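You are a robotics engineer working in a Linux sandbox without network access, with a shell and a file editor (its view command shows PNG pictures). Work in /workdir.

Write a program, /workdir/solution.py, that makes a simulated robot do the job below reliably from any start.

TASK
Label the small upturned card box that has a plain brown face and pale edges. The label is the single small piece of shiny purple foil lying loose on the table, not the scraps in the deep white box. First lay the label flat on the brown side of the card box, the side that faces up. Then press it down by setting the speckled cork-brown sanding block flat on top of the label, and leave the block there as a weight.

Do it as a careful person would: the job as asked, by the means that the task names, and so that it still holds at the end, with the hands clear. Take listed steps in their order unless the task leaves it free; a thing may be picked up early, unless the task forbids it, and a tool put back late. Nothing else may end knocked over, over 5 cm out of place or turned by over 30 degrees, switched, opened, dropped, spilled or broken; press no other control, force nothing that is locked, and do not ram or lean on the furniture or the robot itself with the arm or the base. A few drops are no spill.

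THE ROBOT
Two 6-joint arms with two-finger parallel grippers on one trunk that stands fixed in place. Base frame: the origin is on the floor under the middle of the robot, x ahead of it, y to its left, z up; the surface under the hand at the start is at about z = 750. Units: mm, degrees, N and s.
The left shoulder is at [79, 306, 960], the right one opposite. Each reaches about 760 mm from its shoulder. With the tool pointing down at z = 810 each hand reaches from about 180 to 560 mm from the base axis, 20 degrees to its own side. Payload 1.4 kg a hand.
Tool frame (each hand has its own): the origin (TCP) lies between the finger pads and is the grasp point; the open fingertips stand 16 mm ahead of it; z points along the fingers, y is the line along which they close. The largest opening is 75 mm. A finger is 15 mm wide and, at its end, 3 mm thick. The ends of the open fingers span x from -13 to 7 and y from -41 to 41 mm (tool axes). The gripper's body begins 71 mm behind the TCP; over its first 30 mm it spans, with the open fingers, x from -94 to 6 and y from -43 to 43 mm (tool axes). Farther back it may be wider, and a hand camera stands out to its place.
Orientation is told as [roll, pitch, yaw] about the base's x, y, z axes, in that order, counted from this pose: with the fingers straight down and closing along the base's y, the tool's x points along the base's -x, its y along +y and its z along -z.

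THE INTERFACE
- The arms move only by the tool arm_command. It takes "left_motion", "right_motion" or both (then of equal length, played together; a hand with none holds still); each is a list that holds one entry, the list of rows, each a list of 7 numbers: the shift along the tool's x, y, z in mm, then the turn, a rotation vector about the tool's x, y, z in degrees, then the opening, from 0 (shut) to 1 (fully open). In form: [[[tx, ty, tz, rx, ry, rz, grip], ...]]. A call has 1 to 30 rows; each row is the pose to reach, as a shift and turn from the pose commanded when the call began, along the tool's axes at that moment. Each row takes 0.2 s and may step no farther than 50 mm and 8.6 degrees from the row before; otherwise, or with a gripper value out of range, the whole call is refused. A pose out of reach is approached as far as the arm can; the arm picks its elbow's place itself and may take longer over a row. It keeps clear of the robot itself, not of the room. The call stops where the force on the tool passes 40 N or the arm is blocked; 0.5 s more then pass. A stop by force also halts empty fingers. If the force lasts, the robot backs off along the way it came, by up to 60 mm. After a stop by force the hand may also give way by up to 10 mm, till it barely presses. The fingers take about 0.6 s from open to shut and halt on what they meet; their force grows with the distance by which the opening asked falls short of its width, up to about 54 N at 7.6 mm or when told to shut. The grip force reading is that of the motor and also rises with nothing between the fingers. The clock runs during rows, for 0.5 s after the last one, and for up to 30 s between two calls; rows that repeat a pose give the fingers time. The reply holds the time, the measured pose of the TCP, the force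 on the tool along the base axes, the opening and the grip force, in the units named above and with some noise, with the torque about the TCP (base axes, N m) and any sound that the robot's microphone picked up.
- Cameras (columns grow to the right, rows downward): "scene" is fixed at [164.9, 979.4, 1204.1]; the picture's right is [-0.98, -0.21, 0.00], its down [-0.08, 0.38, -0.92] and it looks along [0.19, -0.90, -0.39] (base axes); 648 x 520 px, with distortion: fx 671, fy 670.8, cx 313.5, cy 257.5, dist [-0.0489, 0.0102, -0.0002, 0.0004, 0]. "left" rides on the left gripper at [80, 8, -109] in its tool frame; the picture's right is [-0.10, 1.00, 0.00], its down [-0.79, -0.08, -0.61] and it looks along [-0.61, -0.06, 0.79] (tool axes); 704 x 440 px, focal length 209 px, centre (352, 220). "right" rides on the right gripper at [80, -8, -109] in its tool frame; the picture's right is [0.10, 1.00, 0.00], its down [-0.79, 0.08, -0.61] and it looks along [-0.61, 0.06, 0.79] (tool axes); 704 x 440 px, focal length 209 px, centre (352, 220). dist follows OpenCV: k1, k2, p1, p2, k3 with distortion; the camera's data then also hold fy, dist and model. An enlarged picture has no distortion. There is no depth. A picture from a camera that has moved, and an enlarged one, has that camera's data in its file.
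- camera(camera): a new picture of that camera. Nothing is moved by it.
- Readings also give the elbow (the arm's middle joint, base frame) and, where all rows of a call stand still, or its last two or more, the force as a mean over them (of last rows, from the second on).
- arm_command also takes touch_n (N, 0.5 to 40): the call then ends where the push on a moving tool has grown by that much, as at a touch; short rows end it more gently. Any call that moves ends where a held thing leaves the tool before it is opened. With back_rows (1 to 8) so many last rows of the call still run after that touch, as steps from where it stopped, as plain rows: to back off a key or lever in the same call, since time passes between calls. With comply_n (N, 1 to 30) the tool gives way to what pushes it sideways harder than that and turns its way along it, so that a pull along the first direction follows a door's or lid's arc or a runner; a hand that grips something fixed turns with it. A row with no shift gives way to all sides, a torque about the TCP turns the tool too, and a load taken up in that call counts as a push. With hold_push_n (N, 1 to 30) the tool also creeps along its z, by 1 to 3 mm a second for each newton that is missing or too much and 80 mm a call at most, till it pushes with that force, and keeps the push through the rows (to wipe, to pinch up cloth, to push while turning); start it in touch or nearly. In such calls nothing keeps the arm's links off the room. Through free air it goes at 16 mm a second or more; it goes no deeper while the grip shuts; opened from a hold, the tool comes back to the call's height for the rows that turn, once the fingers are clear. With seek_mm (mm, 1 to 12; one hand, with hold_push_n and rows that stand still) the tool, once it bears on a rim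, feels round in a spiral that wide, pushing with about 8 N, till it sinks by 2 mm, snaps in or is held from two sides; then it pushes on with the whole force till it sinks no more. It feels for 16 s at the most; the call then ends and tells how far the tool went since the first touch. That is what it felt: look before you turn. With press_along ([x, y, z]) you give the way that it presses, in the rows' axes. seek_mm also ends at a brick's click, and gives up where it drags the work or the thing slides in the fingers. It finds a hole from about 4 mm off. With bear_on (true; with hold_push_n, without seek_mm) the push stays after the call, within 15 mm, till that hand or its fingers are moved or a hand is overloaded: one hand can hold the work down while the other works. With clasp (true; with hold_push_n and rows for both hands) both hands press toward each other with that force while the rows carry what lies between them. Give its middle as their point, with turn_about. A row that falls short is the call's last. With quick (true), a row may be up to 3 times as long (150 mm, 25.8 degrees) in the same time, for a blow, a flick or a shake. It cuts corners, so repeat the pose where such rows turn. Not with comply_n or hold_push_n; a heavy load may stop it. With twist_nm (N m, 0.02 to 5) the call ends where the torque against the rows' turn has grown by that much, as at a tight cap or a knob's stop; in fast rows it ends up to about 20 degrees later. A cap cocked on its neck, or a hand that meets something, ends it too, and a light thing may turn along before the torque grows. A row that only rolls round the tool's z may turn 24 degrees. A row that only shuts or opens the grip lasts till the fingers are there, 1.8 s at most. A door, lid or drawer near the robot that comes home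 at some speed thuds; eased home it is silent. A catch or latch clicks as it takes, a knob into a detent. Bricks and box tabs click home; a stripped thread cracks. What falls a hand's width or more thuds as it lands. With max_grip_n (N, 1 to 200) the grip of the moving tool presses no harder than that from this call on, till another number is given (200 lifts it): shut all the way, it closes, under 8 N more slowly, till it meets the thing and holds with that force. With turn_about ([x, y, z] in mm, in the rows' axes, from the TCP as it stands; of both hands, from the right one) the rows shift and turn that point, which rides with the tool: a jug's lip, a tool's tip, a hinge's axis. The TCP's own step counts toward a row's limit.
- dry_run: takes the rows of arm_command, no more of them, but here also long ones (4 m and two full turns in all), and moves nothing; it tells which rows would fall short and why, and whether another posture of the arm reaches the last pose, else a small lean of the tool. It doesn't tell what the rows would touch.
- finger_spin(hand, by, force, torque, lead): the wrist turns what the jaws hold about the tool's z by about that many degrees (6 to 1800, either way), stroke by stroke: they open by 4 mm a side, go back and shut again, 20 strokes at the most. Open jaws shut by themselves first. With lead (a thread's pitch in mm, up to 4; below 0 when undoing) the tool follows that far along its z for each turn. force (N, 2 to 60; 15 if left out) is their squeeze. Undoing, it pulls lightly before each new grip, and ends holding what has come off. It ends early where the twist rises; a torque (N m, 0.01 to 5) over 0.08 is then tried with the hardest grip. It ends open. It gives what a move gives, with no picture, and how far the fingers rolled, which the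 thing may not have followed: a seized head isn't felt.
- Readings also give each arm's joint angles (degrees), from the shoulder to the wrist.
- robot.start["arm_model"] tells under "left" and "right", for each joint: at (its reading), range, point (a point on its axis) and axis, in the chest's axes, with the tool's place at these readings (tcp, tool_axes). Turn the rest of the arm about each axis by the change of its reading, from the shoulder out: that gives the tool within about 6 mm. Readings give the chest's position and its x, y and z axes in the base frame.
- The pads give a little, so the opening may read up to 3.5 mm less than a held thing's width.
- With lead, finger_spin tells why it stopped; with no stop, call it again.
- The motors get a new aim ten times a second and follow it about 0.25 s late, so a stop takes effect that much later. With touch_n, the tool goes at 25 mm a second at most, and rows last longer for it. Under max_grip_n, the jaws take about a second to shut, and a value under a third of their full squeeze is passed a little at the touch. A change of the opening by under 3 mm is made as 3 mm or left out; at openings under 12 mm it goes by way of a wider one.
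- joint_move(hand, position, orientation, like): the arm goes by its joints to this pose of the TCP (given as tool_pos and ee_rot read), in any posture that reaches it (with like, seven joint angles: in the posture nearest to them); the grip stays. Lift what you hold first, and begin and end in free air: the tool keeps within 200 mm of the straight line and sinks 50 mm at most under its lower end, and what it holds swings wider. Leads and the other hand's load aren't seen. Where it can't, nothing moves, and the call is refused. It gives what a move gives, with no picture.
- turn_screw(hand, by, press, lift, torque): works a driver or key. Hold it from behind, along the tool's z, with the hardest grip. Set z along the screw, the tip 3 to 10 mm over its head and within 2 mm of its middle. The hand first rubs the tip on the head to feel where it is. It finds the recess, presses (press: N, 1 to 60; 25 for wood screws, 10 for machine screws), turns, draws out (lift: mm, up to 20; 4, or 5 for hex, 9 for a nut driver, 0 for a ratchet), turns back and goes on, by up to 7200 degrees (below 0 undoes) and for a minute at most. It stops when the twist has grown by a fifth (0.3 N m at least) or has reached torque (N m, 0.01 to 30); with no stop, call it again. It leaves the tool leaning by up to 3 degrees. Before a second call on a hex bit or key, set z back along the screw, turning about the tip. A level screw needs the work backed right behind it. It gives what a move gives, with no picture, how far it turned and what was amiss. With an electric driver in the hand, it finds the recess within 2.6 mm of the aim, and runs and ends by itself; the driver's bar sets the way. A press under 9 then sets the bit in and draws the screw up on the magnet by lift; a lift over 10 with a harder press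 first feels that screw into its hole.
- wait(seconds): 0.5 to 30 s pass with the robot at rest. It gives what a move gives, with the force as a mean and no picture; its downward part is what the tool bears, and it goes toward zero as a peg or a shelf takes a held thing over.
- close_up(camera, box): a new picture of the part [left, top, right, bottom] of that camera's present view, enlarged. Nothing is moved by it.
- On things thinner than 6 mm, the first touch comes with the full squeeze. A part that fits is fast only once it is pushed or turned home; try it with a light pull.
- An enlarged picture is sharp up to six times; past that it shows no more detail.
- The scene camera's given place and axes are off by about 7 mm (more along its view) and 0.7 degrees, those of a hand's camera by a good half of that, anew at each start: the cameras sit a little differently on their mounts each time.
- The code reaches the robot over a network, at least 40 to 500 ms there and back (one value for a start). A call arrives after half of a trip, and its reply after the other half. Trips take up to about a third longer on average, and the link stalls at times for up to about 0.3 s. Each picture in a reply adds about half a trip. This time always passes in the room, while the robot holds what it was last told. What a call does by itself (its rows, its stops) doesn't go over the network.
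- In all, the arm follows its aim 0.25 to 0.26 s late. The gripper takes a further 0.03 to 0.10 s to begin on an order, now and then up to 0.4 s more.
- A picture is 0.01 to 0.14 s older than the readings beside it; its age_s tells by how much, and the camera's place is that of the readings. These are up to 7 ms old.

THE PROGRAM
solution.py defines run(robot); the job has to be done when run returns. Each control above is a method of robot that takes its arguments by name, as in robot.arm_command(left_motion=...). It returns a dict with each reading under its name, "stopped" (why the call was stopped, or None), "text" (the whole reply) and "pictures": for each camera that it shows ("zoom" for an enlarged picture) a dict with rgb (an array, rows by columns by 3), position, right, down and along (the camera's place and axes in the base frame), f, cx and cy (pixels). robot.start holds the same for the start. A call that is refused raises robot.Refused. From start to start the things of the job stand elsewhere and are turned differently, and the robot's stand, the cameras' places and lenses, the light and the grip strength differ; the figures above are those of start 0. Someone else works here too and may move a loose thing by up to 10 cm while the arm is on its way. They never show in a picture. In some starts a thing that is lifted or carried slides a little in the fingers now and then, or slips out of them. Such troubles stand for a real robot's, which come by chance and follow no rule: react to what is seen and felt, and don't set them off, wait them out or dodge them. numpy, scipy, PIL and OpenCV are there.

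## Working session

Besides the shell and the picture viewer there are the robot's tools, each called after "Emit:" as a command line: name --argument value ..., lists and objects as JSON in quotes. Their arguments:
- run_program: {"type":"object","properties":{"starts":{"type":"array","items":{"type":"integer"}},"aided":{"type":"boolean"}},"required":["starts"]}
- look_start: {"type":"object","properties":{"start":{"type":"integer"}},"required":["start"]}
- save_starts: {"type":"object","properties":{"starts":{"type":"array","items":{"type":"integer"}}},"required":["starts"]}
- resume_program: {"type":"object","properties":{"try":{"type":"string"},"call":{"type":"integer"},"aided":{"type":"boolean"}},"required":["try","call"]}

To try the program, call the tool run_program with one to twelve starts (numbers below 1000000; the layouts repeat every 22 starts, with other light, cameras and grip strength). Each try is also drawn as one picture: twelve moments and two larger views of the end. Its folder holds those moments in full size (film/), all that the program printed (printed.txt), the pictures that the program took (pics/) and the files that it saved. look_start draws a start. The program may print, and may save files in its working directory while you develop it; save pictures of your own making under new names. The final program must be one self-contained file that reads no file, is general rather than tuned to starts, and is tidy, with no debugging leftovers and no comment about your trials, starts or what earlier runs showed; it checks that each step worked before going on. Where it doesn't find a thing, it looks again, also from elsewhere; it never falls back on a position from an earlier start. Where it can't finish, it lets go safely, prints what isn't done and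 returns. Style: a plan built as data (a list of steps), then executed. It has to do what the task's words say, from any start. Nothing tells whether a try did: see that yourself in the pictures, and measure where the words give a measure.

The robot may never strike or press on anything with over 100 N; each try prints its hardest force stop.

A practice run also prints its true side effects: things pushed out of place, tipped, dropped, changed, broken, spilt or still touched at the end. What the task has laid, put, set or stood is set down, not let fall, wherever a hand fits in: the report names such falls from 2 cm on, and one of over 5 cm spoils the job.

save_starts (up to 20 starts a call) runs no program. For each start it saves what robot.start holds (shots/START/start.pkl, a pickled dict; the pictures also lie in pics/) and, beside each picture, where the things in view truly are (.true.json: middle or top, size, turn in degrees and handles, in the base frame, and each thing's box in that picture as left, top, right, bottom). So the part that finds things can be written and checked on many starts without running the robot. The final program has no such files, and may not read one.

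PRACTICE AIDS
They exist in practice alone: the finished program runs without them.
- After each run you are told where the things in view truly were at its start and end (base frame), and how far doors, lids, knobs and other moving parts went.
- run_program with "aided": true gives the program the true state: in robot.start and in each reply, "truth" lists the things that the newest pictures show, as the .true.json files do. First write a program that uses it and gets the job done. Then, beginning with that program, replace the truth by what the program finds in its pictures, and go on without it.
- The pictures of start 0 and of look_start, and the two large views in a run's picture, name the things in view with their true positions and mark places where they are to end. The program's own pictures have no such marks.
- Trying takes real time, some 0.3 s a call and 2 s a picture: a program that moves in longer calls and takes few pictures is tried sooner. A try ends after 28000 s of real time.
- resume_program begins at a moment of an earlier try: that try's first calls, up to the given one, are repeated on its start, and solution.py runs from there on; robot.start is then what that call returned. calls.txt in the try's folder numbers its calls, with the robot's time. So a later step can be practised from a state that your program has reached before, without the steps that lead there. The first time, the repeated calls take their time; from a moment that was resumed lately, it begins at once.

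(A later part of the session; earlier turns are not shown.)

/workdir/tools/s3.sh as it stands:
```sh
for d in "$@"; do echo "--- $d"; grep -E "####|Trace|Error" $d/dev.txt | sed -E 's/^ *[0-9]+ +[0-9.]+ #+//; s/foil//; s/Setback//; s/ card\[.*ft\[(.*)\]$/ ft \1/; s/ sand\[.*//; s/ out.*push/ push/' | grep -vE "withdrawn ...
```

View /workdir/view/a.png

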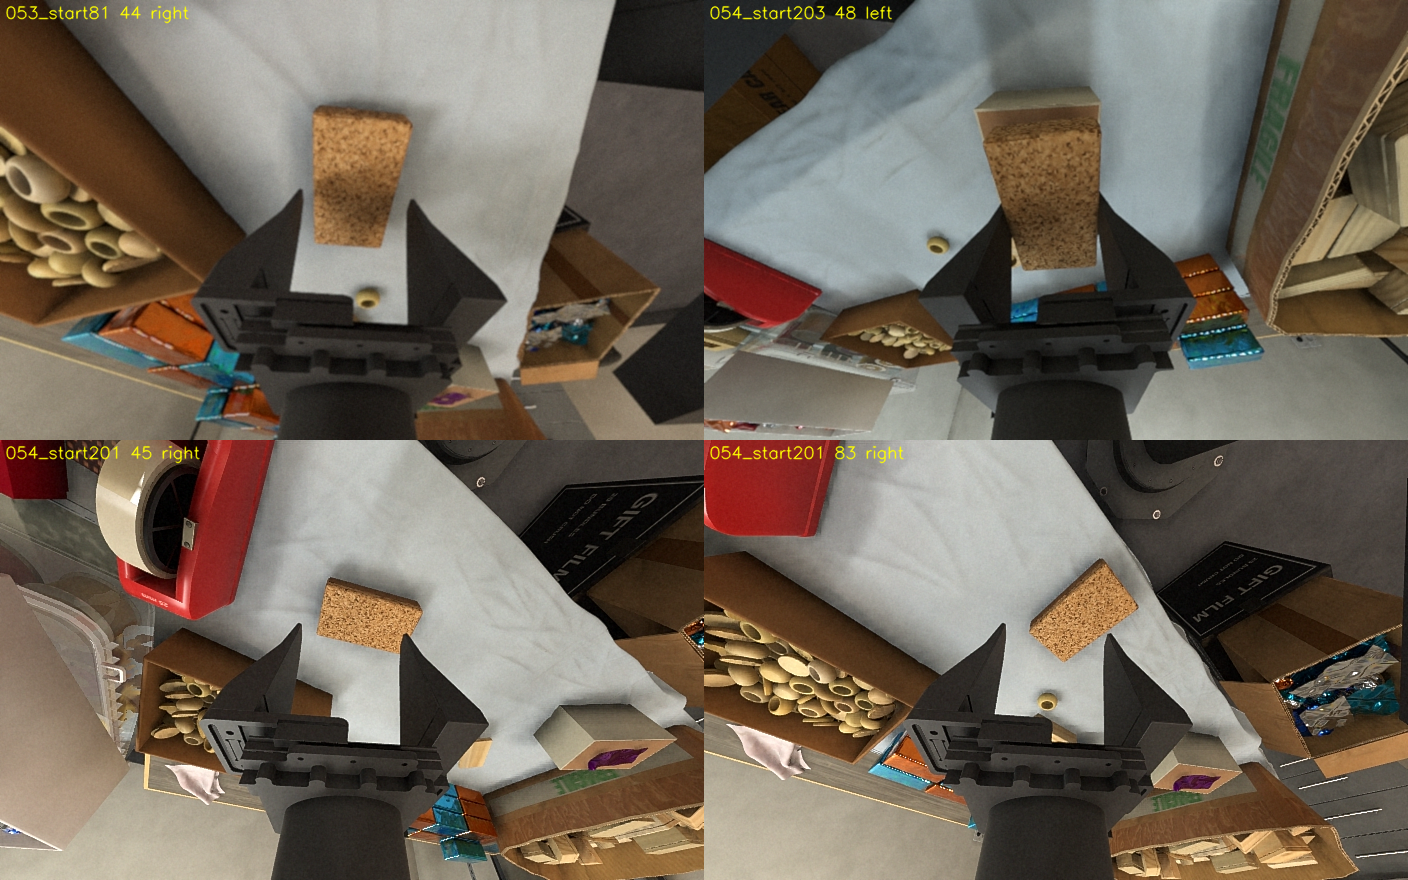

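Emit:
run_program --starts '[200,208,209,228,212,213,214,215]' --aided true

```text
start 200: the program ran to its end; ended at 225 s after 121 calls; force stops 0; side effects: none; picture: runs/066_start200/film.png
truly, at the start (base frame, mm): offcut of foil middle [375.0, 155.0, 754.0], its own corners [[333.0, 161.0, 761.0], [356.0, 119.0, 754.0], [417.0, 150.0, 756.0], [392.0, 191.0, 760.0]], 100% lying open; upturned card box middle [433.0, 331.0, 784.0], turned 101.0 degrees; sanding block middle [450.0, -41.0, 765.0], turned -135.0 degrees; free end of the tape middle [333.0, -228.0, 828.0], slid to 0.0 (shut 0.0, open 45.0); tape roll middle [417.0, -226.0, 808.0], turned to 0.0 degrees (shut 0.0, open 360.0); red tape dispenser middle [405.0, -226.0, 798.0], turned -89.0 degrees; wooden pot middle [490.0, 138.0, 758.0], turned -50.0 degrees; swivel lid middle [548.0, 293.0, 780.0], turned to 128.7 degrees (shut 0.0, open 135.0); wooden pot middle [548.0, 228.0, 761.0], turned -80.0 degrees; wooden box middle [550.0, 205.0, 763.0], turned -86.0 degrees; wooden box middle [369.0, 580.0, 846.0], turned 159.0 degrees; small patterned box middle [382.0, -297.0, 758.0], turned -92.0 degrees; swivel lid middle [373.0, 596.0, 851.0], turned to -0.0 degrees (shut 0.0, open 135.0); swivel lid middle [306.0, 612.0, 810.0], turned to -0.0 degrees (shut 0.0, open 135.0); wooden pot lid middle [607.0, -38.0, 782.0], turned -108.0 degrees; wooden pot middle [605.0, -59.0, 779.0], turned -115.0 degrees
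truly, at the end (base frame, mm): upturned card box middle [433.0, 331.0, 784.0], turned 101.0 degrees; sanding block middle [434.0, 325.0, 834.0], turned -172.0 degrees; free end of the tape middle [333.0, -228.0, 828.0], slid to 0.0 (shut 0.0, open 45.0); red gift box lid middle [386.0, -416.0, 783.0], turned -93.0 degrees; small patterned box middle [382.0, -297.0, 758.0], turned -92.0 degrees; tape roll middle [417.0, -226.0, 808.0], turned to 0.0 degrees (shut 0.0, open 360.0); red tape dispenser middle [405.0, -226.0, 798.0], turned -89.0 degrees; ball of spoilt foil middle [526.0, -341.0, 903.0], turned -58.0 degrees; wooden box middle [369.0, 580.0, 846.0], turned 159.0 degrees; ball of spoilt foil middle [549.0, -306.0, 910.0], turned 98.0 degrees; swivel lid middle [373.0, 596.0, 851.0], turned to -0.0 degrees (shut 0.0, open 135.0); offcut of foil middle [561.0, -366.0, 933.0], its own corners [[522.0, -327.0, 920.0], [549.0, -421.0, 932.0], [602.0, -405.0, 946.0], [576.0, -313.0, 927.0]], 100% lying open; swivel lid middle [306.0, 612.0, 810.0], turned to -0.0 degrees (shut 0.0, open 135.0); ball of spoilt foil middle [570.0, -353.0, 911.0], turned -168.0 degrees; wooden box middle [307.0, 628.0, 809.0], turned 169.0 degrees; swivel lid middle [548.0, 293.0, 780.0], turned to 128.7 degrees (shut 0.0, open 135.0)
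truly, parts that move: free end of the tape slides from 0 (shut) to 45 (open) mm: 0 at the start, 0 to 0 on the way, 0 at the end; tape roll turns from 0 (shut) to 360 (open) degrees: 0 at the start, 0 to 0 on the way, 0 at the end; swivel lid turns from 0 (shut) to 135 (open) degrees: 128.7 at the start, 128.7 to 128.7 on the way, 128.7 at the end; swivel lid turns from 0 (shut) to 135 (open) degrees: -0 at the start, -0 to -0 on the way, -0 at the end; swivel lid turns from 0 (shut) to 135 (open) degrees: -0 at the start, -0 to -0 on the way, -0 at the end; swivel lid turns from 0 (shut) to 135 (open) degrees: 128.7 at the start, -0 to 128.7 on the way, 128.7 at the end; swivel lid turns from 0 (shut) to 135 (open) degrees: -0 at the start, -0 to -0 on the way, -0 at the end; swivel lid turns from 0 (shut) to 135 (open) degrees: 0 at the start, 0 to 0 on the way, 0 at the end
Done: the label lies on the box, under the sanding block.

start 208: the program ran to its end; ended at 136 s after 81 calls; force stops 0; side effects: none; picture: runs/066_start208/film.png
truly, at the start (base frame, mm): offcut of foil middle [325.0, 205.0, 754.0], its own corners [[283.0, 211.0, 761.0], [306.0, 169.0, 754.0], [367.0, 200.0, 756.0], [342.0, 241.0, 760.0]], 100% lying open; upturned card box middle [387.0, 345.0, 784.0], turned -107.0 degrees; sanding block middle [343.0, 82.0, 765.0], turned 80.0 degrees; wooden box middle [319.0, 630.0, 846.0], turned 159.0 degrees; swivel lid middle [323.0, 646.0, 851.0], turned to -0.0 degrees (shut 0.0, open 135.0); free end of the tape middle [283.0, -178.0, 828.0], slid to 0.0 (shut 0.0, open 45.0); swivel lid middle [256.0, 662.0, 810.0], turned to -0.0 degrees (shut 0.0, open 135.0); swivel lid middle [498.0, 343.0, 780.0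], turned to 128.7 degrees (shut 0.0, open 135.0); wooden box middle [257.0, 678.0, 809.0], turned 169.0 degrees; wooden box middle [360.0, 677.0, 823.0], turned -70.0 degrees; wooden pot middle [440.0, 188.0, 758.0], turned -50.0 degrees; tape roll middle [367.0, -176.0, 808.0], turned to 0.0 degrees (shut 0.0, open 360.0); swivel lid middle [447.0, 656.0, 866.0], turned to -0.0 degrees (shut 0.0, open 135.0); wooden box middle [447.0, 656.0, 849.0], turned -157.0 degrees; swivel lid middle [258.0, 696.0, 809.0], turned to 0.0 degrees (shut 0.0, open 135.0); red tape dispenser middle [355.0, -176.0, 798.0], turned -89.0 degrees
truly, at the end (base frame, mm): upturned card box middle [387.0, 345.0, 784.0], turned -107.0 degrees; sanding block middle [388.0, 343.0, 834.0], turned 170.0 degrees; red gift box lid middle [336.0, -366.0, 783.0], turned -93.0 degrees; free end of the tape middle [283.0, -178.0, 828.0], slid to 0.0 (shut 0.0, open 45.0); small patterned box middle [332.0, -247.0, 758.0], turned -92.0 degrees; tape roll middle [367.0, -176.0, 808.0], turned to 0.0 degrees (shut 0.0, open 360.0); ball of spoilt foil middle [499.0, -256.0, 910.0], turned 98.0 degrees; red tape dispenser middle [355.0, -176.0, 798.0], turned -89.0 degrees; swivel lid middle [498.0, 343.0, 780.0], turned to 128.7 degrees (shut 0.0, open 135.0); lattice lid middle [365.0, -568.0, 784.0], turned to -0.0 degrees (shut 0.0, open 100.0); wooden pot middle [440.0, 188.0, 758.0], turned -50.0 degrees; wooden pot middle [498.0, 278.0, 761.0], turned -80.0 degrees; wooden box middle [319.0, 630.0, 846.0], turned 159.0 degrees; lattice incense box middle [365.0, -568.0, 765.0], turned -5.0 degrees; wooden box middle [500.0, 255.0, 763.0], turned -86.0 degrees; swivel lid middle [323.0, 646.0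, 851.0], turned to -0.0 degrees (shut 0.0, open 135.0)
truly, parts that move: swivel lid turns from 0 (shut) to 135 (open) degrees: -0 at the start, -0 to -0 on the way, -0 at the end; free end of the tape slides from 0 (shut) to 45 (open) mm: 0 at the start, 0 to 0 on the way, 0 at the end; swivel lid turns from 0 (shut) to 135 (open) degrees: -0 at the start, -0 to -0 on the way, -0 at the end; swivel lid turns from 0 (shut) to 135 (open) degrees: 128.7 at the start, 128.7 to 128.7 on the way, 128.7 at the end; tape roll turns from 0 (shut) to 360 (open) degrees: 0 at the start, 0 to 0 on the way, 0 at the end; swivel lid turns from 0 (shut) to 135 (open) degrees: -0 at the start, -0 to -0 on the way, -0 at the end; swivel lid turns from 0 (shut) to 135 (open) degrees: 0 at the start, 0 to 0 on the way, 0 at the end; swivel lid turns from 0 (shut) to 135 (open) degrees: 128.7 at the start, 128.7 to 128.7 on the way, 128.7 at the end
pick up the block: the sanding block has gone from under the hand
Done: the label lies on the box, under the sanding block.

start 209: the program ran to its end; ended at 204 s after 114 calls; force stops 0; side effects: none; picture: runs/066_start209/film.png
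truly, at the start (base frame, mm): offcut of foil middle [375.0, 55.0, 754.0], its own corners [[333.0, 61.0, 761.0], [356.0, 19.0, 754.0], [417.0, 50.0, 756.0], [392.0, 91.0, 760.0]], 100% lying open; upturned card box middle [323.0, 273.0, 784.0], turned -3.0 degrees; sanding block middle [416.0, -98.0, 765.0], turned -73.0 degrees; free end of the tape middle [333.0, -328.0, 828.0], slid to 0.0 (shut 0.0, open 45.0); wooden box middle [369.0, 480.0, 846.0], turned 159.0 degrees; wooden pot middle [490.0, 38.0, 758.0], turned -50.0 degrees; swivel lid middle [373.0, 496.0, 851.0], turned to -0.0 degrees (shut 0.0, open 135.0); tape roll middle [417.0, -326.0, 808.0], turned to 0.0 degrees (shut 0.0, open 360.0); red tape dispenser middle [405.0, -326.0, 798.0], turned -88.0 degrees; swivel lid middle [547.0, 193.0, 780.0], turned to 128.7 degrees (shut 0.0, open 135.0); swivel lid middle [306.0, 512.0, 810.0], turned to -0.0 degrees (shut 0.0, open 135.0); wooden box middle [307.0, 528.0, 809.0], turned 169.0 degrees; wooden pot middle [548.0, 128.0, 761.0], turned -80.0 degrees; wooden pot lid middle [607.0, -137.0, 782.0], turned -108.0 degrees; wooden box middle [410.0, 527.0, 823.0], turned -70.0 degrees; wooden pot middle [605.0, -159.0, 779.0], turned -115.0 degrees
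truly, at the end (base frame, mm): upturned card box middle [323.0, 273.0, 784.0], turned -3.0 degrees; sanding block middle [326.0, 275.0, 834.0], turned -86.0 degrees; free end of the tape middle [333.0, -328.0, 828.0], slid to 0.0 (shut 0.0, open 45.0); tape roll middle [417.0, -326.0, 808.0], turned to 0.0 degrees (shut 0.0, open 360.0); red tape dispenser middle [405.0, -326.0, 798.0], turned -88.0 degrees; small patterned box middle [382.0, -397.0, 758.0], turned -92.0 degrees; red gift box lid middle [386.0, -516.0, 783.0], turned -93.0 degrees; offcut of foil middle [562.0, -466.0, 933.0], its own corners [[522.0, -427.0, 920.0], [549.0, -521.0, 932.0], [602.0, -505.0, 946.0], [576.0, -413.0, 927.0]], 100% lying open; swivel lid middle [547.0, 193.0, 780.0], turned to 128.7 degrees (shut 0.0, open 135.0); ball of spoilt foil middle [566.0, -543.0, 910.0], turned 67.0 degrees; ribbon reel middle [583.0, -418.0, 774.0], turned -90.0 degrees; offcut of foil middle [603.0, -535.0, 932.0], its own corners [[553.0, -519.0, 933.0], [569.0, -571.0, 938.0], [653.0, -548.0, 938.0], [637.0, -498.0, 932.0]], 100% lying open; wooden pot middle [548.0, 128.0, 761.0], turned -80.0 degrees; wooden pot middle [631.0, -290.0, 779.0], turned -83.0 degrees; wooden box middle [550.0, 105.0, 763.0], turned -86.0 degrees; ball of spoilt foil middle [596.0, -576.0, 905.0], turned -105.0 degrees
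truly, parts that move: free end of the tape slides from 0 (shut) to 45 (open) mm: 0 at the start, 0 to 0 on the way, 0 at the end; swivel lid turns from 0 (shut) to 135 (open) degrees: -0 at the start, -0 to -0 on the way, -0 at the end; tape roll turns from 0 (shut) to 360 (open) degrees: 0 at the start, 0 to 0 on the way, 0 at the end; swivel lid turns from 0 (shut) to 135 (open) degrees: 128.7 at the start, 128.7 to 128.7 on the way, 128.7 at the end; swivel lid turns from 0 (shut) to 135 (open) degrees: -0 at the start, -0 to -0 on the way, -0 at the end; swivel lid turns from 0 (shut) to 135 (open) degrees: -0 at the start, -0 to -0 on the way, -0 at the end; swivel lid turns from 0 (shut) to 135 (open) degrees: 128.7 at the start, 128.7 to 128.7 on the way, 128.7 at the end; swivel lid turns from 0 (shut) to 135 (open) degrees: 0 at the start, 0 to 0 on the way, 0 at the end
Done: the label lies on the box, under the sanding block.

start 228: the program ran to its end; ended at 179 s after 119 calls; force stops 0; side effects: none; picture: runs/066_start228/film.png
truly, at the start (base frame, mm): offcut of foil middle [425.0, 205.0, 754.0], its own corners [[383.0, 211.0, 761.0], [406.0, 169.0, 754.0], [467.0, 200.0, 756.0], [442.0, 241.0, 760.0]], 100% lying open; upturned card box middle [437.0, 332.0, 784.0], turned -3.0 degrees; sanding block middle [432.0, 104.0, 765.0], turned 85.0 degrees; free end of the tape middle [383.0, -178.0, 828.0], slid to 0.0 (shut 0.0, open 45.0); tape roll middle [467.0, -176.0, 808.0], turned to 0.0 degrees (shut 0.0, open 360.0); red tape dispenser middle [455.0, -176.0, 798.0], turned -89.0 degrees; small patterned box middle [432.0, -247.0, 758.0], turned -92.0 degrees; wooden pot middle [540.0, 188.0, 758.0], turned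 -50.0 degrees; wooden box middle [419.0, 630.0, 846.0], turned 159.0 degrees; swivel lid middle [598.0, 343.0, 780.0], turned to 128.7 degrees (shut 0.0, open 135.0); swivel lid middle [423.0, 646.0, 851.0], turned to -0.0 degrees (shut 0.0, open 135.0); wooden pot lid middle [657.0, 12.0, 782.0], turned -108.0 degrees; ball of spoilt foil middle [599.0, -256.0, 910.0], turned 98.0 degrees; wooden pot middle [598.0, 278.0, 761.0], turned -80.0 degrees; wooden box middle [600.0, 255.0, 763.0], turned -86.0 degrees; swivel lid middle [356.0, 662.0, 810.0], turned to -0.0 degrees (shut 0.0, open 135.0)
truly, at the end (base frame, mm): upturned card box middle [437.0, 332.0, 784.0], turned -3.0 degrees; sanding block middle [436.0, 315.0, 834.0], turned 92.0 degrees; free end of the tape middle [383.0, -178.0, 828.0], slid to 0.0 (shut 0.0, open 45.0); red gift box lid middle [436.0, -366.0, 783.0], turned -93.0 degrees; small patterned box middle [432.0, -247.0, 758.0], turned -92.0 degrees; red tape dispenser middle [455.0, -176.0, 798.0], turned -89.0 degrees; offcut of foil middle [611.0, -316.0, 933.0], its own corners [[572.0, -277.0, 920.0], [599.0, -371.0, 932.0], [652.0, -355.0, 946.0], [626.0, -263.0, 927.0]], 100% lying open; lattice lid middle [465.0, -569.0, 784.0], turned to -0.0 degrees (shut 0.0, open 100.0); lattice incense box middle [465.0, -568.0, 765.0], turned -5.0 degrees; wooden pot middle [540.0, 188.0, 758.0], turned -50.0 degrees; swivel lid middle [598.0, 343.0, 780.0], turned to 128.7 degrees (shut 0.0, open 135.0); ball of spoilt foil middle [649.0, -352.0, 910.0], turned -27.0 degrees; offcut of foil middle [653.0, -385.0, 932.0], its own corners [[603.0, -369.0, 933.0], [619.0, -421.0, 938.0], [703.0, -399.0, 938.0], [687.0, -348.0, 932.0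]], 100% lying open; wooden pot middle [598.0, 278.0, 761.0], turned -80.0 degrees; wooden box middle [600.0, 255.0, 763.0], turned -86.0 degrees; ribbon reel middle [633.0, -268.0, 774.0], turned -90.0 degrees
truly, parts that move: free end of the tape slides from 0 (shut) to 45 (open) mm: 0 at the start, 0 to 0 on the way, 0 at the end; tape roll turns from 0 (shut) to 360 (open) degrees: 0 at the start, 0 to 0 on the way, 0 at the end; swivel lid turns from 0 (shut) to 135 (open) degrees: 128.7 at the start, 128.7 to 128.7 on the way, 128.7 at the end; swivel lid turns from 0 (shut) to 135 (open) degrees: -0 at the start, -0 to -0 on the way, -0 at the end; swivel lid turns from 0 (shut) to 135 (open) degrees: -0 at the start, -0 to -0 on the way, -0 at the end; lattice lid turns from 0 (shut) to 100 (open) degrees: -0 at the start, -0 to -0 on the way, -0 at the end; swivel lid turns from 0 (shut) to 135 (open) degrees: -0 at the start, -0 to -0 on the way, -0 at the end; swivel lid turns from 0 (shut) to 135 (open) degrees: 128.7 at the start, 128.7 to 128.7 on the way, 128.7 at the end
Done: the label lies on the box, under the sanding block.

start 212: the program ran to its end; ended at 142 s after 76 calls; force stops 0; side effects: none; picture: runs/066_start212/film.png
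truly, at the start (base frame, mm): offcut of foil middle [375.0, 155.0, 754.0], its own corners [[333.0, 161.0, 761.0], [356.0, 119.0, 754.0], [417.0, 150.0, 756.0], [392.0, 191.0, 760.0]], 100% lying open; upturned card box middle [335.0, 264.0, 784.0], turned 93.0 degrees; sanding block middle [349.0, -8.0, 765.0], turned -86.0 degrees; free end of the tape middle [333.0, -228.0, 828.0], slid to 0.0 (shut 0.0, open 45.0); wooden pot middle [490.0, 138.0, 758.0], turned -50.0 degrees; tape roll middle [417.0, -226.0, 808.0], turned to 0.0 degrees (shut 0.0, open 360.0); red tape dispenser middle [405.0, -226.0, 798.0], turned -89.0 degrees; wooden box middle [369.0, 580.0, 846.0], turned 159.0 degrees; swivel lid middle [548.0, 293.0, 780.0], turned to 128.7 degrees (shut 0.0, open 135.0); swivel lid middle [373.0, 596.0, 851.0], turned to -0.0 degrees (shut 0.0, open 135.0); wooden pot middle [548.0, 228.0, 761.0], turned -80.0 degrees; wooden box middle [550.0, 205.0, 763.0], turned -86.0 degrees; small patterned box middle [382.0, -297.0, 758.0], turned -92.0 degrees; swivel lid middle [306.0, 612.0, 810.0], turned to -0.0 degrees (shut 0.0, open 135.0); wooden pot middle [636.0, -50.0, 783.0], turned 123.0 degrees; wooden box middle [307.0, 628.0, 809.0], turned 169.0 degrees
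truly, at the end (base frame, mm): upturned card box middle [335.0, 264.0, 784.0], turned 93.0 degrees; sanding block middle [335.0, 270.0, 834.0], turned 14.0 degrees; free end of the tape middle [333.0, -228.0, 828.0], slid to 0.0 (shut 0.0, open 45.0); red gift box lid middle [386.0, -416.0, 783.0], turned -93.0 degrees; small patterned box middle [382.0, -297.0, 758.0], turned -92.0 degrees; tape roll middle [417.0, -226.0, 808.0], turned to 0.0 degrees (shut 0.0, open 360.0); red tape dispenser middle [405.0, -226.0, 798.0], turned -89.0 degrees; wooden box middle [369.0, 580.0, 846.0], turned 159.0 degrees; swivel lid middle [373.0, 596.0, 851.0], turned to -0.0 degrees (shut 0.0, open 135.0); swivel lid middle [306.0, 612.0, 810.0], turned to -0.0 degrees (shut 0.0, open 135.0); wooden box middle [307.0, 628.0, 809.0], turned 169.0 degrees; swivel lid middle [548.0, 293.0, 780.0], turned to 128.7 degrees (shut 0.0, open 135.0); swivel lid middle [308.0, 646.0, 809.0], turned to 0.0 degrees (shut 0.0, open 135.0); wooden box middle [410.0, 627.0, 823.0], turned -70.0 degrees; swivel lid middle [340.0, 671.0, 827.0], turned to -0.0 degrees (shut 0.0, open 135.0); wooden pot middle [490.0, 138.0, 758.0], turned -50.0 degrees
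truly, parts that move: free end of the tape slides from 0 (shut) to 45 (open) mm: 0 at the start, 0 to 0 on the way, 0 at the end; tape roll turns from 0 (shut) to 360 (open) degrees: 0 at the start, 0 to 0 on the way, 0 at the end; swivel lid turns from 0 (shut) to 135 (open) degrees: 128.7 at the start, 128.7 to 128.7 on the way, 128.7 at the end; swivel lid turns from 0 (shut) to 135 (open) degrees: -0 at the start, -0 to -0 on the way, -0 at the end; swivel lid turns from 0 (shut) to 135 (open) degrees: -0 at the start, -0 to -0 on the way, -0 at the end; swivel lid turns from 0 (shut) to 135 (open) degrees: 128.7 at the start, 128.7 to 128.7 on the way, 128.7 at the end; swivel lid turns from 0 (shut) to 135 (open) degrees: 0 at the start, 0 to 0 on the way, 0 at the end; swivel lid turns from 0 (shut) to 135 (open) degrees: -0 at the start, -0 to -0 on the way, -0 at the end
pick up the block: the sanding block has gone from under the hand
Done: the label lies on the box, under the sanding block.

start 213: the program ran to its end; ended at 144 s after 77 calls; force stops 0; side effects: none; picture: runs/066_start213/film.png
truly, at the start (base frame, mm): offcut of foil middle [375.0, 155.0, 754.0], its own corners [[333.0, 161.0, 761.0], [356.0, 119.0, 754.0], [417.0, 150.0, 756.0], [392.0, 191.0, 760.0]], 100% lying open; upturned card box middle [423.0, 387.0, 784.0], turned -43.0 degrees; sanding block middle [447.0, -29.0, 765.0], turned 63.0 degrees; free end of the tape middle [333.0, -228.0, 828.0], slid to 0.0 (shut 0.0, open 45.0); wooden pot middle [490.0, 138.0, 758.0], turned -50.0 degrees; tape roll middle [417.0, -226.0, 808.0], turned to 0.0 degrees (shut 0.0, open 360.0); red tape dispenser middle [405.0, -226.0, 798.0], turned -89.0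 degrees; wooden box middle [369.0, 580.0, 846.0], turned 159.0 degrees; swivel lid middle [373.0, 596.0, 851.0], turned to -0.0 degrees (shut 0.0, open 135.0); swivel lid middle [306.0, 612.0, 810.0], turned to -0.0 degrees (shut 0.0, open 135.0); wooden pot lid middle [607.0, -38.0, 782.0], turned -108.0 degrees; wooden box middle [550.0, 205.0, 763.0], turned -86.0 degrees; wooden pot middle [605.0, -59.0, 779.0], turned -115.0 degrees; small patterned box middle [382.0, -297.0, 758.0], turned -92.0 degrees; swivel lid middle [548.0, 293.0, 780.0], turned to 128.7 degrees (shut 0.0, open 135.0); wooden box middle [307.0, 628.0, 809.0], turned 169.0 degrees
truly, at the end (base frame, mm): upturned card box middle [423.0, 387.0, 784.0], turned -43.0 degrees; sanding block middle [429.0, 386.0, 834.0], turned 57.0 degrees; free end of the tape middle [333.0, -228.0, 828.0], slid to 0.0 (shut 0.0, open 45.0); red gift box lid middle [386.0, -416.0, 783.0], turned -93.0 degrees; small patterned box middle [382.0, -297.0, 758.0], turned -92.0 degrees; tape roll middle [417.0, -226.0, 808.0], turned to 0.0 degrees (shut 0.0, open 360.0); red tape dispenser middle [405.0, -226.0, 798.0], turned -89.0 degrees; wooden box middle [369.0, 580.0, 846.0], turned 159.0 degrees; swivel lid middle [373.0, 596.0, 851.0], turned to -0.0 degrees (shut 0.0, open 135.0); swivel lid middle [306.0, 612.0, 810.0], turned to -0.0 degrees (shut 0.0, open 135.0); wooden box middle [307.0, 628.0, 809.0], turned 169.0 degrees; swivel lid middle [548.0, 293.0, 780.0], turned to 128.7 degrees (shut 0.0, open 135.0); swivel lid middle [308.0, 646.0, 809.0], turned to 0.0 degrees (shut 0.0, open 135.0); wooden box middle [309.0, 662.0, 809.0], turned 173.0 degrees; wooden pot middle [490.0, 138.0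, 758.0], turned -50.0 degrees; swivel lid middle [340.0, 671.0, 827.0], turned to -0.0 degrees (shut 0.0, open 135.0)
truly, parts that move: free end of the tape slides from 0 (shut) to 45 (open) mm: 0 at the start, 0 to 0 on the way, 0 at the end; tape roll turns from 0 (shut) to 360 (open) degrees: 0 at the start, 0 to 0 on the way, 0 at the end; swivel lid turns from 0 (shut) to 135 (open) degrees: -0 at the start, -0 to -0 on the way, -0 at the end; swivel lid turns from 0 (shut) to 135 (open) degrees: -0 at the start, -0 to -0 on the way, -0 at the end; swivel lid turns from 0 (shut) to 135 (open) degrees: 128.7 at the start, 128.7 to 128.7 on the way, 128.7 at the end; swivel lid turns from 0 (shut) to 135 (open) degrees: -0 at the start, -0 to 128.7 on the way, 128.7 at the end; swivel lid turns from 0 (shut) to 135 (open) degrees: -0 at the start, -0 to -0 on the way, -0 at the end; swivel lid turns from 0 (shut) to 135 (open) degrees: 0 at the start, 0 to 0 on the way, 0 at the end
Done: the label lies on the box, under the sanding block.

start 214: the program ran to its end; ended at 201 s after 121 calls; force stops 0; side effects: none; picture: runs/066_start214/film.png
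truly, at the start (base frame, mm): offcut of foil middle [375.0, 55.0, 754.0], its own corners [[333.0, 61.0, 761.0], [356.0, 19.0, 754.0], [417.0, 50.0, 756.0], [392.0, 91.0, 760.0]], 100% lying open; upturned card box middle [416.0, 275.0, 784.0], turned -45.0 degrees; sanding block middle [457.0, -143.0, 765.0], turned 174.0 degrees; wooden box middle [369.0, 480.0, 846.0], turned 159.0 degrees; swivel lid middle [373.0, 496.0, 851.0], turned to -0.0 degrees (shut 0.0, open 135.0); swivel lid middle [547.0, 193.0, 780.0], turned to 128.7 degrees (shut 0.0, open 135.0); swivel lid middle [306.0, 512.0, 810.0], turned to -0.0 degrees (shut 0.0, open 135.0); swivel lid middle [497.0, 506.0, 866.0], turned to -0.0 degrees (shut 0.0, open 135.0); wooden box middle [410.0, 527.0, 823.0], turned -70.0 degrees; wooden pot middle [548.0, 128.0, 761.0], turned -80.0 degrees; wooden box middle [497.0, 506.0, 849.0], turned -157.0 degrees; wooden box middle [307.0, 528.0, 809.0], turned 169.0 degrees; wooden box middle [550.0, 105.0, 763.0], turned -86.0 degrees; wooden pot middle [490.0, 38.0, 758.0], turned -50.0 degrees; swivel lid middle [308.0, 546.0, 809.0], turned to 0.0 degrees (shut 0.0, open 135.0); free end of the tape middle [333.0, -328.0, 828.0], slid to 0.0 (shut 0.0, open 45.0)
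truly, at the end (base frame, mm): upturned card box middle [416.0, 275.0, 784.0], turned -45.0 degrees; sanding block middle [415.0, 271.0, 834.0], turned -126.0 degrees; free end of the tape middle [333.0, -328.0, 828.0], slid to 0.0 (shut 0.0, open 45.0); wooden box middle [369.0, 480.0, 846.0], turned 159.0 degrees; swivel lid middle [373.0, 496.0, 851.0], turned to -0.0 degrees (shut 0.0, open 135.0); tape roll middle [417.0, -326.0, 808.0], turned to 0.0 degrees (shut 0.0, open 360.0); swivel lid middle [306.0, 512.0, 810.0], turned to -0.0 degrees (shut 0.0, open 135.0); red tape dispenser middle [405.0, -326.0, 798.0], turned -88.0 degrees; wooden box middle [307.0, 528.0, 809.0], turned 169.0 degrees; small patterned box middle [382.0, -397.0, 758.0], turned -92.0 degrees; swivel lid middle [308.0, 546.0, 809.0], turned to 0.0 degrees (shut 0.0, open 135.0); wooden box middle [309.0, 562.0, 809.0], turned 173.0 degrees; swivel lid middle [340.0, 571.0, 827.0], turned to -0.0 degrees (shut 0.0, open 135.0); red gift box lid middle [386.0, -516.0, 783.0], turned -93.0 degrees; wooden box middle [356.0, 573.0, 827.0], turned -82.0 degrees; swivel lid middle [361.0, 614.0, 881.0], turned to 0.0 degrees (shut 0.0, open 135.0)
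truly, parts that move: swivel lid turns from 0 (shut) to 135 (open) degrees: -0 at the start, -0 to -0 on the way, -0 at the end; swivel lid turns from 0 (shut) to 135 (open) degrees: 128.7 at the start, 128.7 to 128.7 on the way, 128.7 at the end; swivel lid turns from 0 (shut) to 135 (open) degrees: -0 at the start, -0 to -0 on the way, -0 at the end; swivel lid turns from 0 (shut) to 135 (open) degrees: -0 at the start, -0 to -0 on the way, -0 at the end; swivel lid turns from 0 (shut) to 135 (open) degrees: 0 at the start, 0 to 0 on the way, 0 at the end; free end of the tape slides from 0 (shut) to 45 (open) mm: 0 at the start, 0 to 0 on the way, 0 at the end; tape roll turns from 0 (shut) to 360 (open) degrees: 0 at the start, 0 to 0 on the way, 0 at the end; swivel lid turns from 0 (shut) to 135 (open) degrees: 0 at the start, 0 to 0 on the way, 0 at the end
bring the block within reach: the sanding block has gone from under the hand
Done: the label lies on the box, under the sanding block.

start 215: the program ran to its end; ended at 239 s after 130 calls; force stops 0; side effects: none; picture: runs/066_start215/film.png
truly, at the start (base frame, mm): offcut of foil middle [275.0, 55.0, 754.0], its own corners [[233.0, 61.0, 761.0], [256.0, 19.0, 754.0], [317.0, 50.0, 756.0], [292.0, 91.0, 760.0]], 100% lying open; upturned card box middle [328.0, 301.0, 784.0], turned -58.0 degrees; sanding block middle [276.0, -132.0, 765.0], turned -101.0 degrees; swivel lid middle [447.0, 193.0, 780.0], turned to 128.7 degrees (shut 0.0, open 135.0); wooden box middle [269.0, 480.0, 846.0], turned 159.0 degrees; wooden pot middle [448.0, 128.0, 761.0], turned -80.0 degrees; wooden pot middle [390.0, 38.0, 758.0], turned -50.0 degrees; swivel lid middle [273.0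, 496.0, 851.0], turned to -0.0 degrees (shut 0.0, open 135.0); wooden box middle [450.0, 105.0, 763.0], turned -86.0 degrees; swivel lid middle [397.0, 506.0, 866.0], turned to -0.0 degrees (shut 0.0, open 135.0); wooden box middle [397.0, 506.0, 849.0], turned -157.0 degrees; free end of the tape middle [233.0, -328.0, 828.0], slid to 0.0 (shut 0.0, open 45.0); wooden box middle [310.0, 527.0, 823.0], turned -70.0 degrees; tape roll middle [317.0, -326.0, 808.0], turned to 0.0 degrees (shut 0.0, open 360.0); wooden pot lid middle [507.0, -138.0, 782.0], turned -108.0 degrees; swivel lid middle [488.0, 482.0, 833.0], turned to 0.0 degrees (shut 0.0, open 135.0)
truly, at the end (base frame, mm): upturned card box middle [328.0, 300.0, 784.0], turned -58.0 degrees; sanding block middle [328.0, 289.0, 834.0], turned -142.0 degrees; free end of the tape middle [233.0, -328.0, 828.0], slid to 0.0 (shut 0.0, open 45.0); tape roll middle [317.0, -326.0, 808.0], turned to 0.0 degrees (shut 0.0, open 360.0); wooden box middle [269.0, 480.0, 846.0], turned 159.0 degrees; red tape dispenser middle [305.0, -326.0, 798.0], turned -89.0 degrees; swivel lid middle [273.0, 496.0, 851.0], turned to -0.0 degrees (shut 0.0, open 135.0); small patterned box middle [282.0, -397.0, 758.0], turned -92.0 degrees; swivel lid middle [206.0, 512.0, 810.0], turned to -0.0 degrees (shut 0.0, open 135.0); wooden box middle [310.0, 527.0, 823.0], turned -70.0 degrees; swivel lid middle [397.0, 506.0, 866.0], turned to -0.0 degrees (shut 0.0, open 135.0); wooden box middle [397.0, 506.0, 849.0], turned -157.0 degrees; wooden box middle [207.0, 528.0, 809.0], turned 169.0 degrees; red gift box lid middle [286.0, -516.0, 783.0], turned -93.0 degrees; swivel lid middle [208.0, 546.0, 809.0], turned to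 0.0 degrees (shut 0.0, open 135.0); swivel lid middle [240.0, 571.0, 827.0], turned to -0.0 degrees (shut 0.0, open 135.0)
truly, parts that move: swivel lid turns from 0 (shut) to 135 (open) degrees: 128.7 at the start, 128.7 to 128.7 on the way, 128.7 at the end; swivel lid turns from 0 (shut) to 135 (open) degrees: -0 at the start, -0 to -0 on the way, -0 at the end; swivel lid turns from 0 (shut) to 135 (open) degrees: -0 at the start, -0 to -0 on the way, -0 at the end; free end of the tape slides from 0 (shut) to 45 (open) mm: 0 at the start, 0 to 0 on the way, 0 at the end; tape roll turns from 0 (shut) to 360 (open) degrees: 0 at the start, 0 to 0 on the way, 0 at the end; swivel lid turns from 0 (shut) to 135 (open) degrees: 0 at the start, 0 to 0 on the way, 0 at the end; swivel lid turns from 0 (shut) to 135 (open) degrees: 128.7 at the start, 128.7 to 128.7 on the way, 128.7 at the end; swivel lid turns from 0 (shut) to 135 (open) degrees: 0 at the start, 0 to 0 on the way, 0 at the end
pick up the block: the left arm fell short of a pose
pick up the block: the left arm fell short of a pose
pick up the block: the left arm fell short of a pose
Done: the label lies on the box, under the sanding block.
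```

```bash
cd /workdir && sh tools/s3.sh runs/066* | grep -v "DOWN.*push\(4\|14\)"; grep -n -B8 -A4 "fell short" runs/066_start215/dev.txt | cut -c1-190 | head -70
```

```text
--- runs/066_start200
 DOWN c3 [-0.6 14.2] h5 push5 F8 p0 rel2
 SHUT w1.2 [375, 162, 753] L53/66 W49/38 y18 z[0, 1, 9, 12] o0.97
 LETGO [440, 336, 822] L53/67 W49/40 y7 z[0, 1, 6, 12] o0.96
 DOWN c3 [-3.1 16.2] h15 push7 F8 p0 rel-38
 lay  [435, 328, 822] L59/66 W49/46 y8 z[0, 2, 7, 4] o1.00 
 END t224 [435, 328, 819] L60/69 W49/48 y8 z[0, 0, 0, 0] o1.00 ft 819.0, 849.0
--- runs/066_start208
 DOWN c3 [ 1.6  6.9] h4 push5 F8 p0 rel-3
 SHUT w1.0 [330, 210, 753] L58/67 W48/41 y31 z[3, 7, 5, 0] o1.00
 LETGO [392, 343, 821] L58/68 W48/41 y-14 z[3, 7, 4, 0] o1.00
 DOWN c3 [-0.5 13.3] h0 push7 F7 p0 rel-70
 lay  [390, 343, 821] L58/67 W49/42 y-15 z[3, 8, 4, 0] o1.00 
!!!!! pick up the block ('the sanding block has gone from under the hand') [390, 343, 821] L58/67 W4
 END t136 [390, 344, 819] L58/70 W50/42 y-14 z[0, 0, 0, 0] o1.00 ft 819.0, 849.0
--- runs/066_start209
 DOWN c3 [ 0.5  8.6] h6 push5 F5 p0 rel16
 SHUT w1.1 [379, 58, 753] L56/69 W49/44 y33 z[1, 2, 0, 3] o1.00
 LETGO [324, 277, 821] L59/68 W49/46 y94 z[2, 4, 0, 4] o1.00
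 DOWN c3 [-3.6 15.7] h6 push7 F11 p0 rel44
 lay  [323, 274, 821] L63/68 W48/48 y95 z[0, 3, 0, 0] o1.00 
 END t204 [323, 274, 819] L63/69 W50/48 y96 z[0, 0, 0, 0] o1.00 ft 819.0, 849.0
--- runs/066_start212
 DOWN c1 [ 5.2  5.4] h5 push5 F7 p0 rel14
 SHUT w1.2 [370, 152, 752] L66/56 W43/48 y31 z[0, 5, 6, 11] o1.00
 LETGO [331, 261, 823] L66/57 W44/48 y4 z[0, 3, 7, 13] o1.00
 DOWN c1 [  8.7  16.1] h5 push7 F10 p0 rel-33
 lay  [334, 270, 821] L66/59 W46/48 y5 z[0, 0, 6, 11] o1.00 
!!!!! pick up the block ('the sanding block has gone from under the hand') [334, 270, 821] L66/59 W4
 END t141 [339, 270, 819] L69/61 W45/50 y4 z[0, 0, 0, 0] o1.00 ft 819.0, 849.0
--- runs/066_start213
 DOWN c3 [  3.2  12.9] h6 push5 F8 p0 rel6
 SHUT w1.1 [379, 159, 754] L55/66 W48/42 y33 z[6, 0, 5, 10] o1.00
 LETGO [432, 392, 824] L56/67 W49/41 y54 z[4, 0, 3, 7] o1.00
 DOWN c3 [ 1.   8.9] h3 push7 F6 p0 rel-14
 lay  [431, 392, 821] L65/66 W49/48 y56 z[0, 3, 6, 0] o1.00 
 END t144 [431, 392, 819] L65/69 W50/48 y56 z[0, 0, 0, 0] o1.00 ft 819.0, 849.0
--- runs/066_start214
 DOWN c3 [-0.5  2.1] h5 push5 F5 p0 rel15
 SHUT w1.0 [380, 58, 753] L58/68 W48/43 y33 z[3, 1, 0, 11] o1.00
 LETGO [418, 281, 822] L62/68 W49/45 y50 z[3, 1, 0, 10] o1.00
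 DOWN c3 [  1.   16.4] h13 push7 F5 p0 rel1
 lay  [416, 274, 821] L69/68 W49/49 y53 z[2, 2, 1, 0] o1.00 
!!!!! bring the block within reach ('the sanding block has gone from under the hand') [416, 274, 821
 END t201 [416, 274, 819] L69/69 W50/49 y54 z[0, 0, 0, 0] o1.00 ft 819.0, 849.0
--- runs/066_start215
 DOWN c3 [-1.6 21.4] h5 push5 F8 p0 rel29
 SHUT w1.0 [281, 59, 759] L51/63 W47/40 y30 z[15, 12, 0, 7] o0.96
 LETGO [333, 304, 826] L56/65 W48/40 y36 z[10, 7, 0, 6] o1.00
 DOWN c3 [-4.7 14.5] h13 push7 F11 p0 rel-17
 lay  [328, 297, 821] L65/67 W48/47 y39 z[1, 2, 0, 0] o1.00 
!!!!! pick up the block ('the left arm fell short of a pose') [328, 297, 821] L65/67 W48/47 y39 z[1,
 RESYNC [ 285.4 -106.4  870.5] [ 274.5 -252.7  864. ] ang0.8
 RESYNC [ 264.6 -202.4  859.1] [ 262.9 -226.7  864. ] ang1.2
!!!!! pick up the block ('the left arm fell short of a pose') [328, 297, 821] L65/67 W48/47 y39 z[1,
 RESYNC [ 265.3 -215.1  857.7] [ 263.7 -210.7  864. ] ang0.6
 RESYNC [ 263.4 -203.9  857.3] [ 265.3 -215.1  864. ] ang0.7
 END t239 [328, 299, 820] L66/69 W49/47 y39 z[4, 0, 0, 0] o1.00 ft 819.0, 849.0
--- runs/066_start228
 DOWN c1 [ 19.4  22. ] h9 push5 F7 p0 rel-45
 SHUT w1.5 [428, 205, 755] L37/34 W48/19 y21 z[1, 0, 15, 17] o0.56
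 LETGO [441, 332, 824] L45/42 W47/21 y80 z[0, 2, 12, 16] o0.68
 lay  [438, 332, 823] L61/54 W48/42 y83 z[0, 3, 4, 10] o0.86 
 END t179 [441, 320, 819] L66/57 W49/47 y90 z[0, 0, 0, 0] o0.92 ft 819.0, 849.0
55- 43  73.9 l LOOK  card[ 1.2 -3.1 -0.4] labe[-0.7 -3.   1.4]^ len66 o0.97 | b [-1.9  2.8  0.7] sd [ 0.4  0.6  0.4] tw-0.5 m [ 2.8 -2.9 -4. ] 1 
56- 43  73.9 #### lay  foil[328, 297, 821] L65/67 W48/47 y39 z[1, 2, 0, 0] o1.00 
57- 43  73.9 ===== smooth the label out
58- 43  73.9 #### smoo foil[328, 297, 821] L65/67 W48/47 y39 z[1, 2, 0, 0] o1.00 
59- 43  73.9 ===== pick up the block
60- 44  80.2 l move [294.  -98.9 864. ] y-64 p0 v36 err [-0.4  0.4  0.2] dy-0.0 F [-3.   6.7 -2. ] w74.9 
61- 45  80.2 l LOOK  sand[-12.3 -25.6  -0.4]  | b [-1.9  2.8  0.7] sd [ 0.5  0.6  1.1] tw-1.3 m [ 2.8 -2.9 -3.8] 2 
62- 46  83.9 l move [ 266.5 -133.9  864. ] y-101 p3 v36 err [ 0.1  0.4 -1.4] dy0.2 F [ 2.8 -6.4  0.9] w74.9 
63: 47  85.1 ####!!!!! pick up the block Setback('the left arm fell short of a pose') foil[328, 297, 821] L65/67 W48/47 y39 z[1, 2, 0, 0] o1.00
64- 48  86.5 l move [ 267.2 -128.8  864. ] y-101 p3 v22 err [-0.4  2.5  3.9] dy0.1 F [ 2.8 -8.1 -0.3] w74.9 
65- 48  86.5 ===== pick up the block
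66- 49  89.7 l move [ 279.8 -102.   864. ] y-66 p0 v36 err [-0.   2.   4.9] dy-0.2 F [ 2.7 -5.6  1.6] w74.9 
67- 50  89.7 l LOOK  sand[ -9.1 -25.7  -0.1]  | b [-1.9  2.6  0.8] sd [ 0.5  0.6  1.4] tw-1.3 m [ 2.8 -2.9 -3.8] 2 
68- 51  93.3 l move [ 270.4 -124.2  864. ] y-101 p3 v36 err [ 0.9  1.4  5.7] dy-0.0 F [ 3.4 -6.3  1.4] w74.9 
69: 52  94.9 ####!!!!! pick up the block Setback('the left arm fell short of a pose') foil[328, 297, 821] L65/67 W48/47 y39 z[1, 2, 0, 0] o1.00
70- 53  96.2 l move [ 272.1 -130.2  864. ] y-101 p3 v22 err [ 0.4  1.   2.1] dy0.0 F [-0.4  0.1 -1.8] w74.9 
71- 53  96.2 ===== pick up the block
72- 54  99.8 l move [ 282.6 -102.   864. ] y-66 p0 v36 err [-0.8  2.   3.7] dy-0.1 F [-0.1 -0.3 -1.6] w74.9 
73- 55  99.8 l LOOK  sand[ -9.5 -28.4   0.1]  | b [-1.9  2.7  0.6] sd [ 0.6  0.7  1.8] tw-1.3 m [ 2.8 -2.9 -3.8] 2 
74- 56 102.5 l move [ 284.  -104.7  864. ] y-69 p0 v36 err [ 1.3 -1.7  6.5] dy-0.2 F [-4.3  7.7 -1.9] w74.9 
75- 56 102.5 #### RESYNC [ 285.4 -106.4  870.5] [ 274.5 -252.7  864. ] ang0.8
76- 57 102.5 l LOOK  sand[-12.7 -29.6  -0.4]  | b [-1.8  2.8  0.3] sd [ 0.7  0.7  2. ] tw-1.3 m [ 2.8 -2.8 -4. ] 3 
77- 58 106.7 l move [ 264.6 -206.8  864. ] y-98 p21 v36 err [-0.   4.4 -4.9] dy0.4 F [-1.1  2.8  1.1] w74.9 
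78- 58 106.7 #### RESYNC [ 264.6 -202.4  859.1] [ 262.9 -226.7  864. ] ang1.2
79: 59 107.9 ####!!!!! pick up the block Setback('the left arm fell short of a pose') foil[328, 297, 821] L65/67 W48/47 y39 z[1, 2, 0, 0] o1.00
80- 60 109.2 l move [ 263.7 -210.7  864. ] y-98 p21 v22 err [ 1.6 -4.4 -6.3] dy-0.0 F [-0.3  0.5 -1.5] w74.9 
81- 60 109.2 #### RESYNC [ 265.3 -215.1  857.7] [ 263.7 -210.7  864. ] ang0.6
82- 60 109.2 ===== bring the block within reach
83- 61 111.6 l move [ 266.2 -205.2  864. ] y-98 p21 v22 err [-2.8  1.3 -6.7] dy-0.4 F [ 3.3 -7.6  0.3] w74.9 
```

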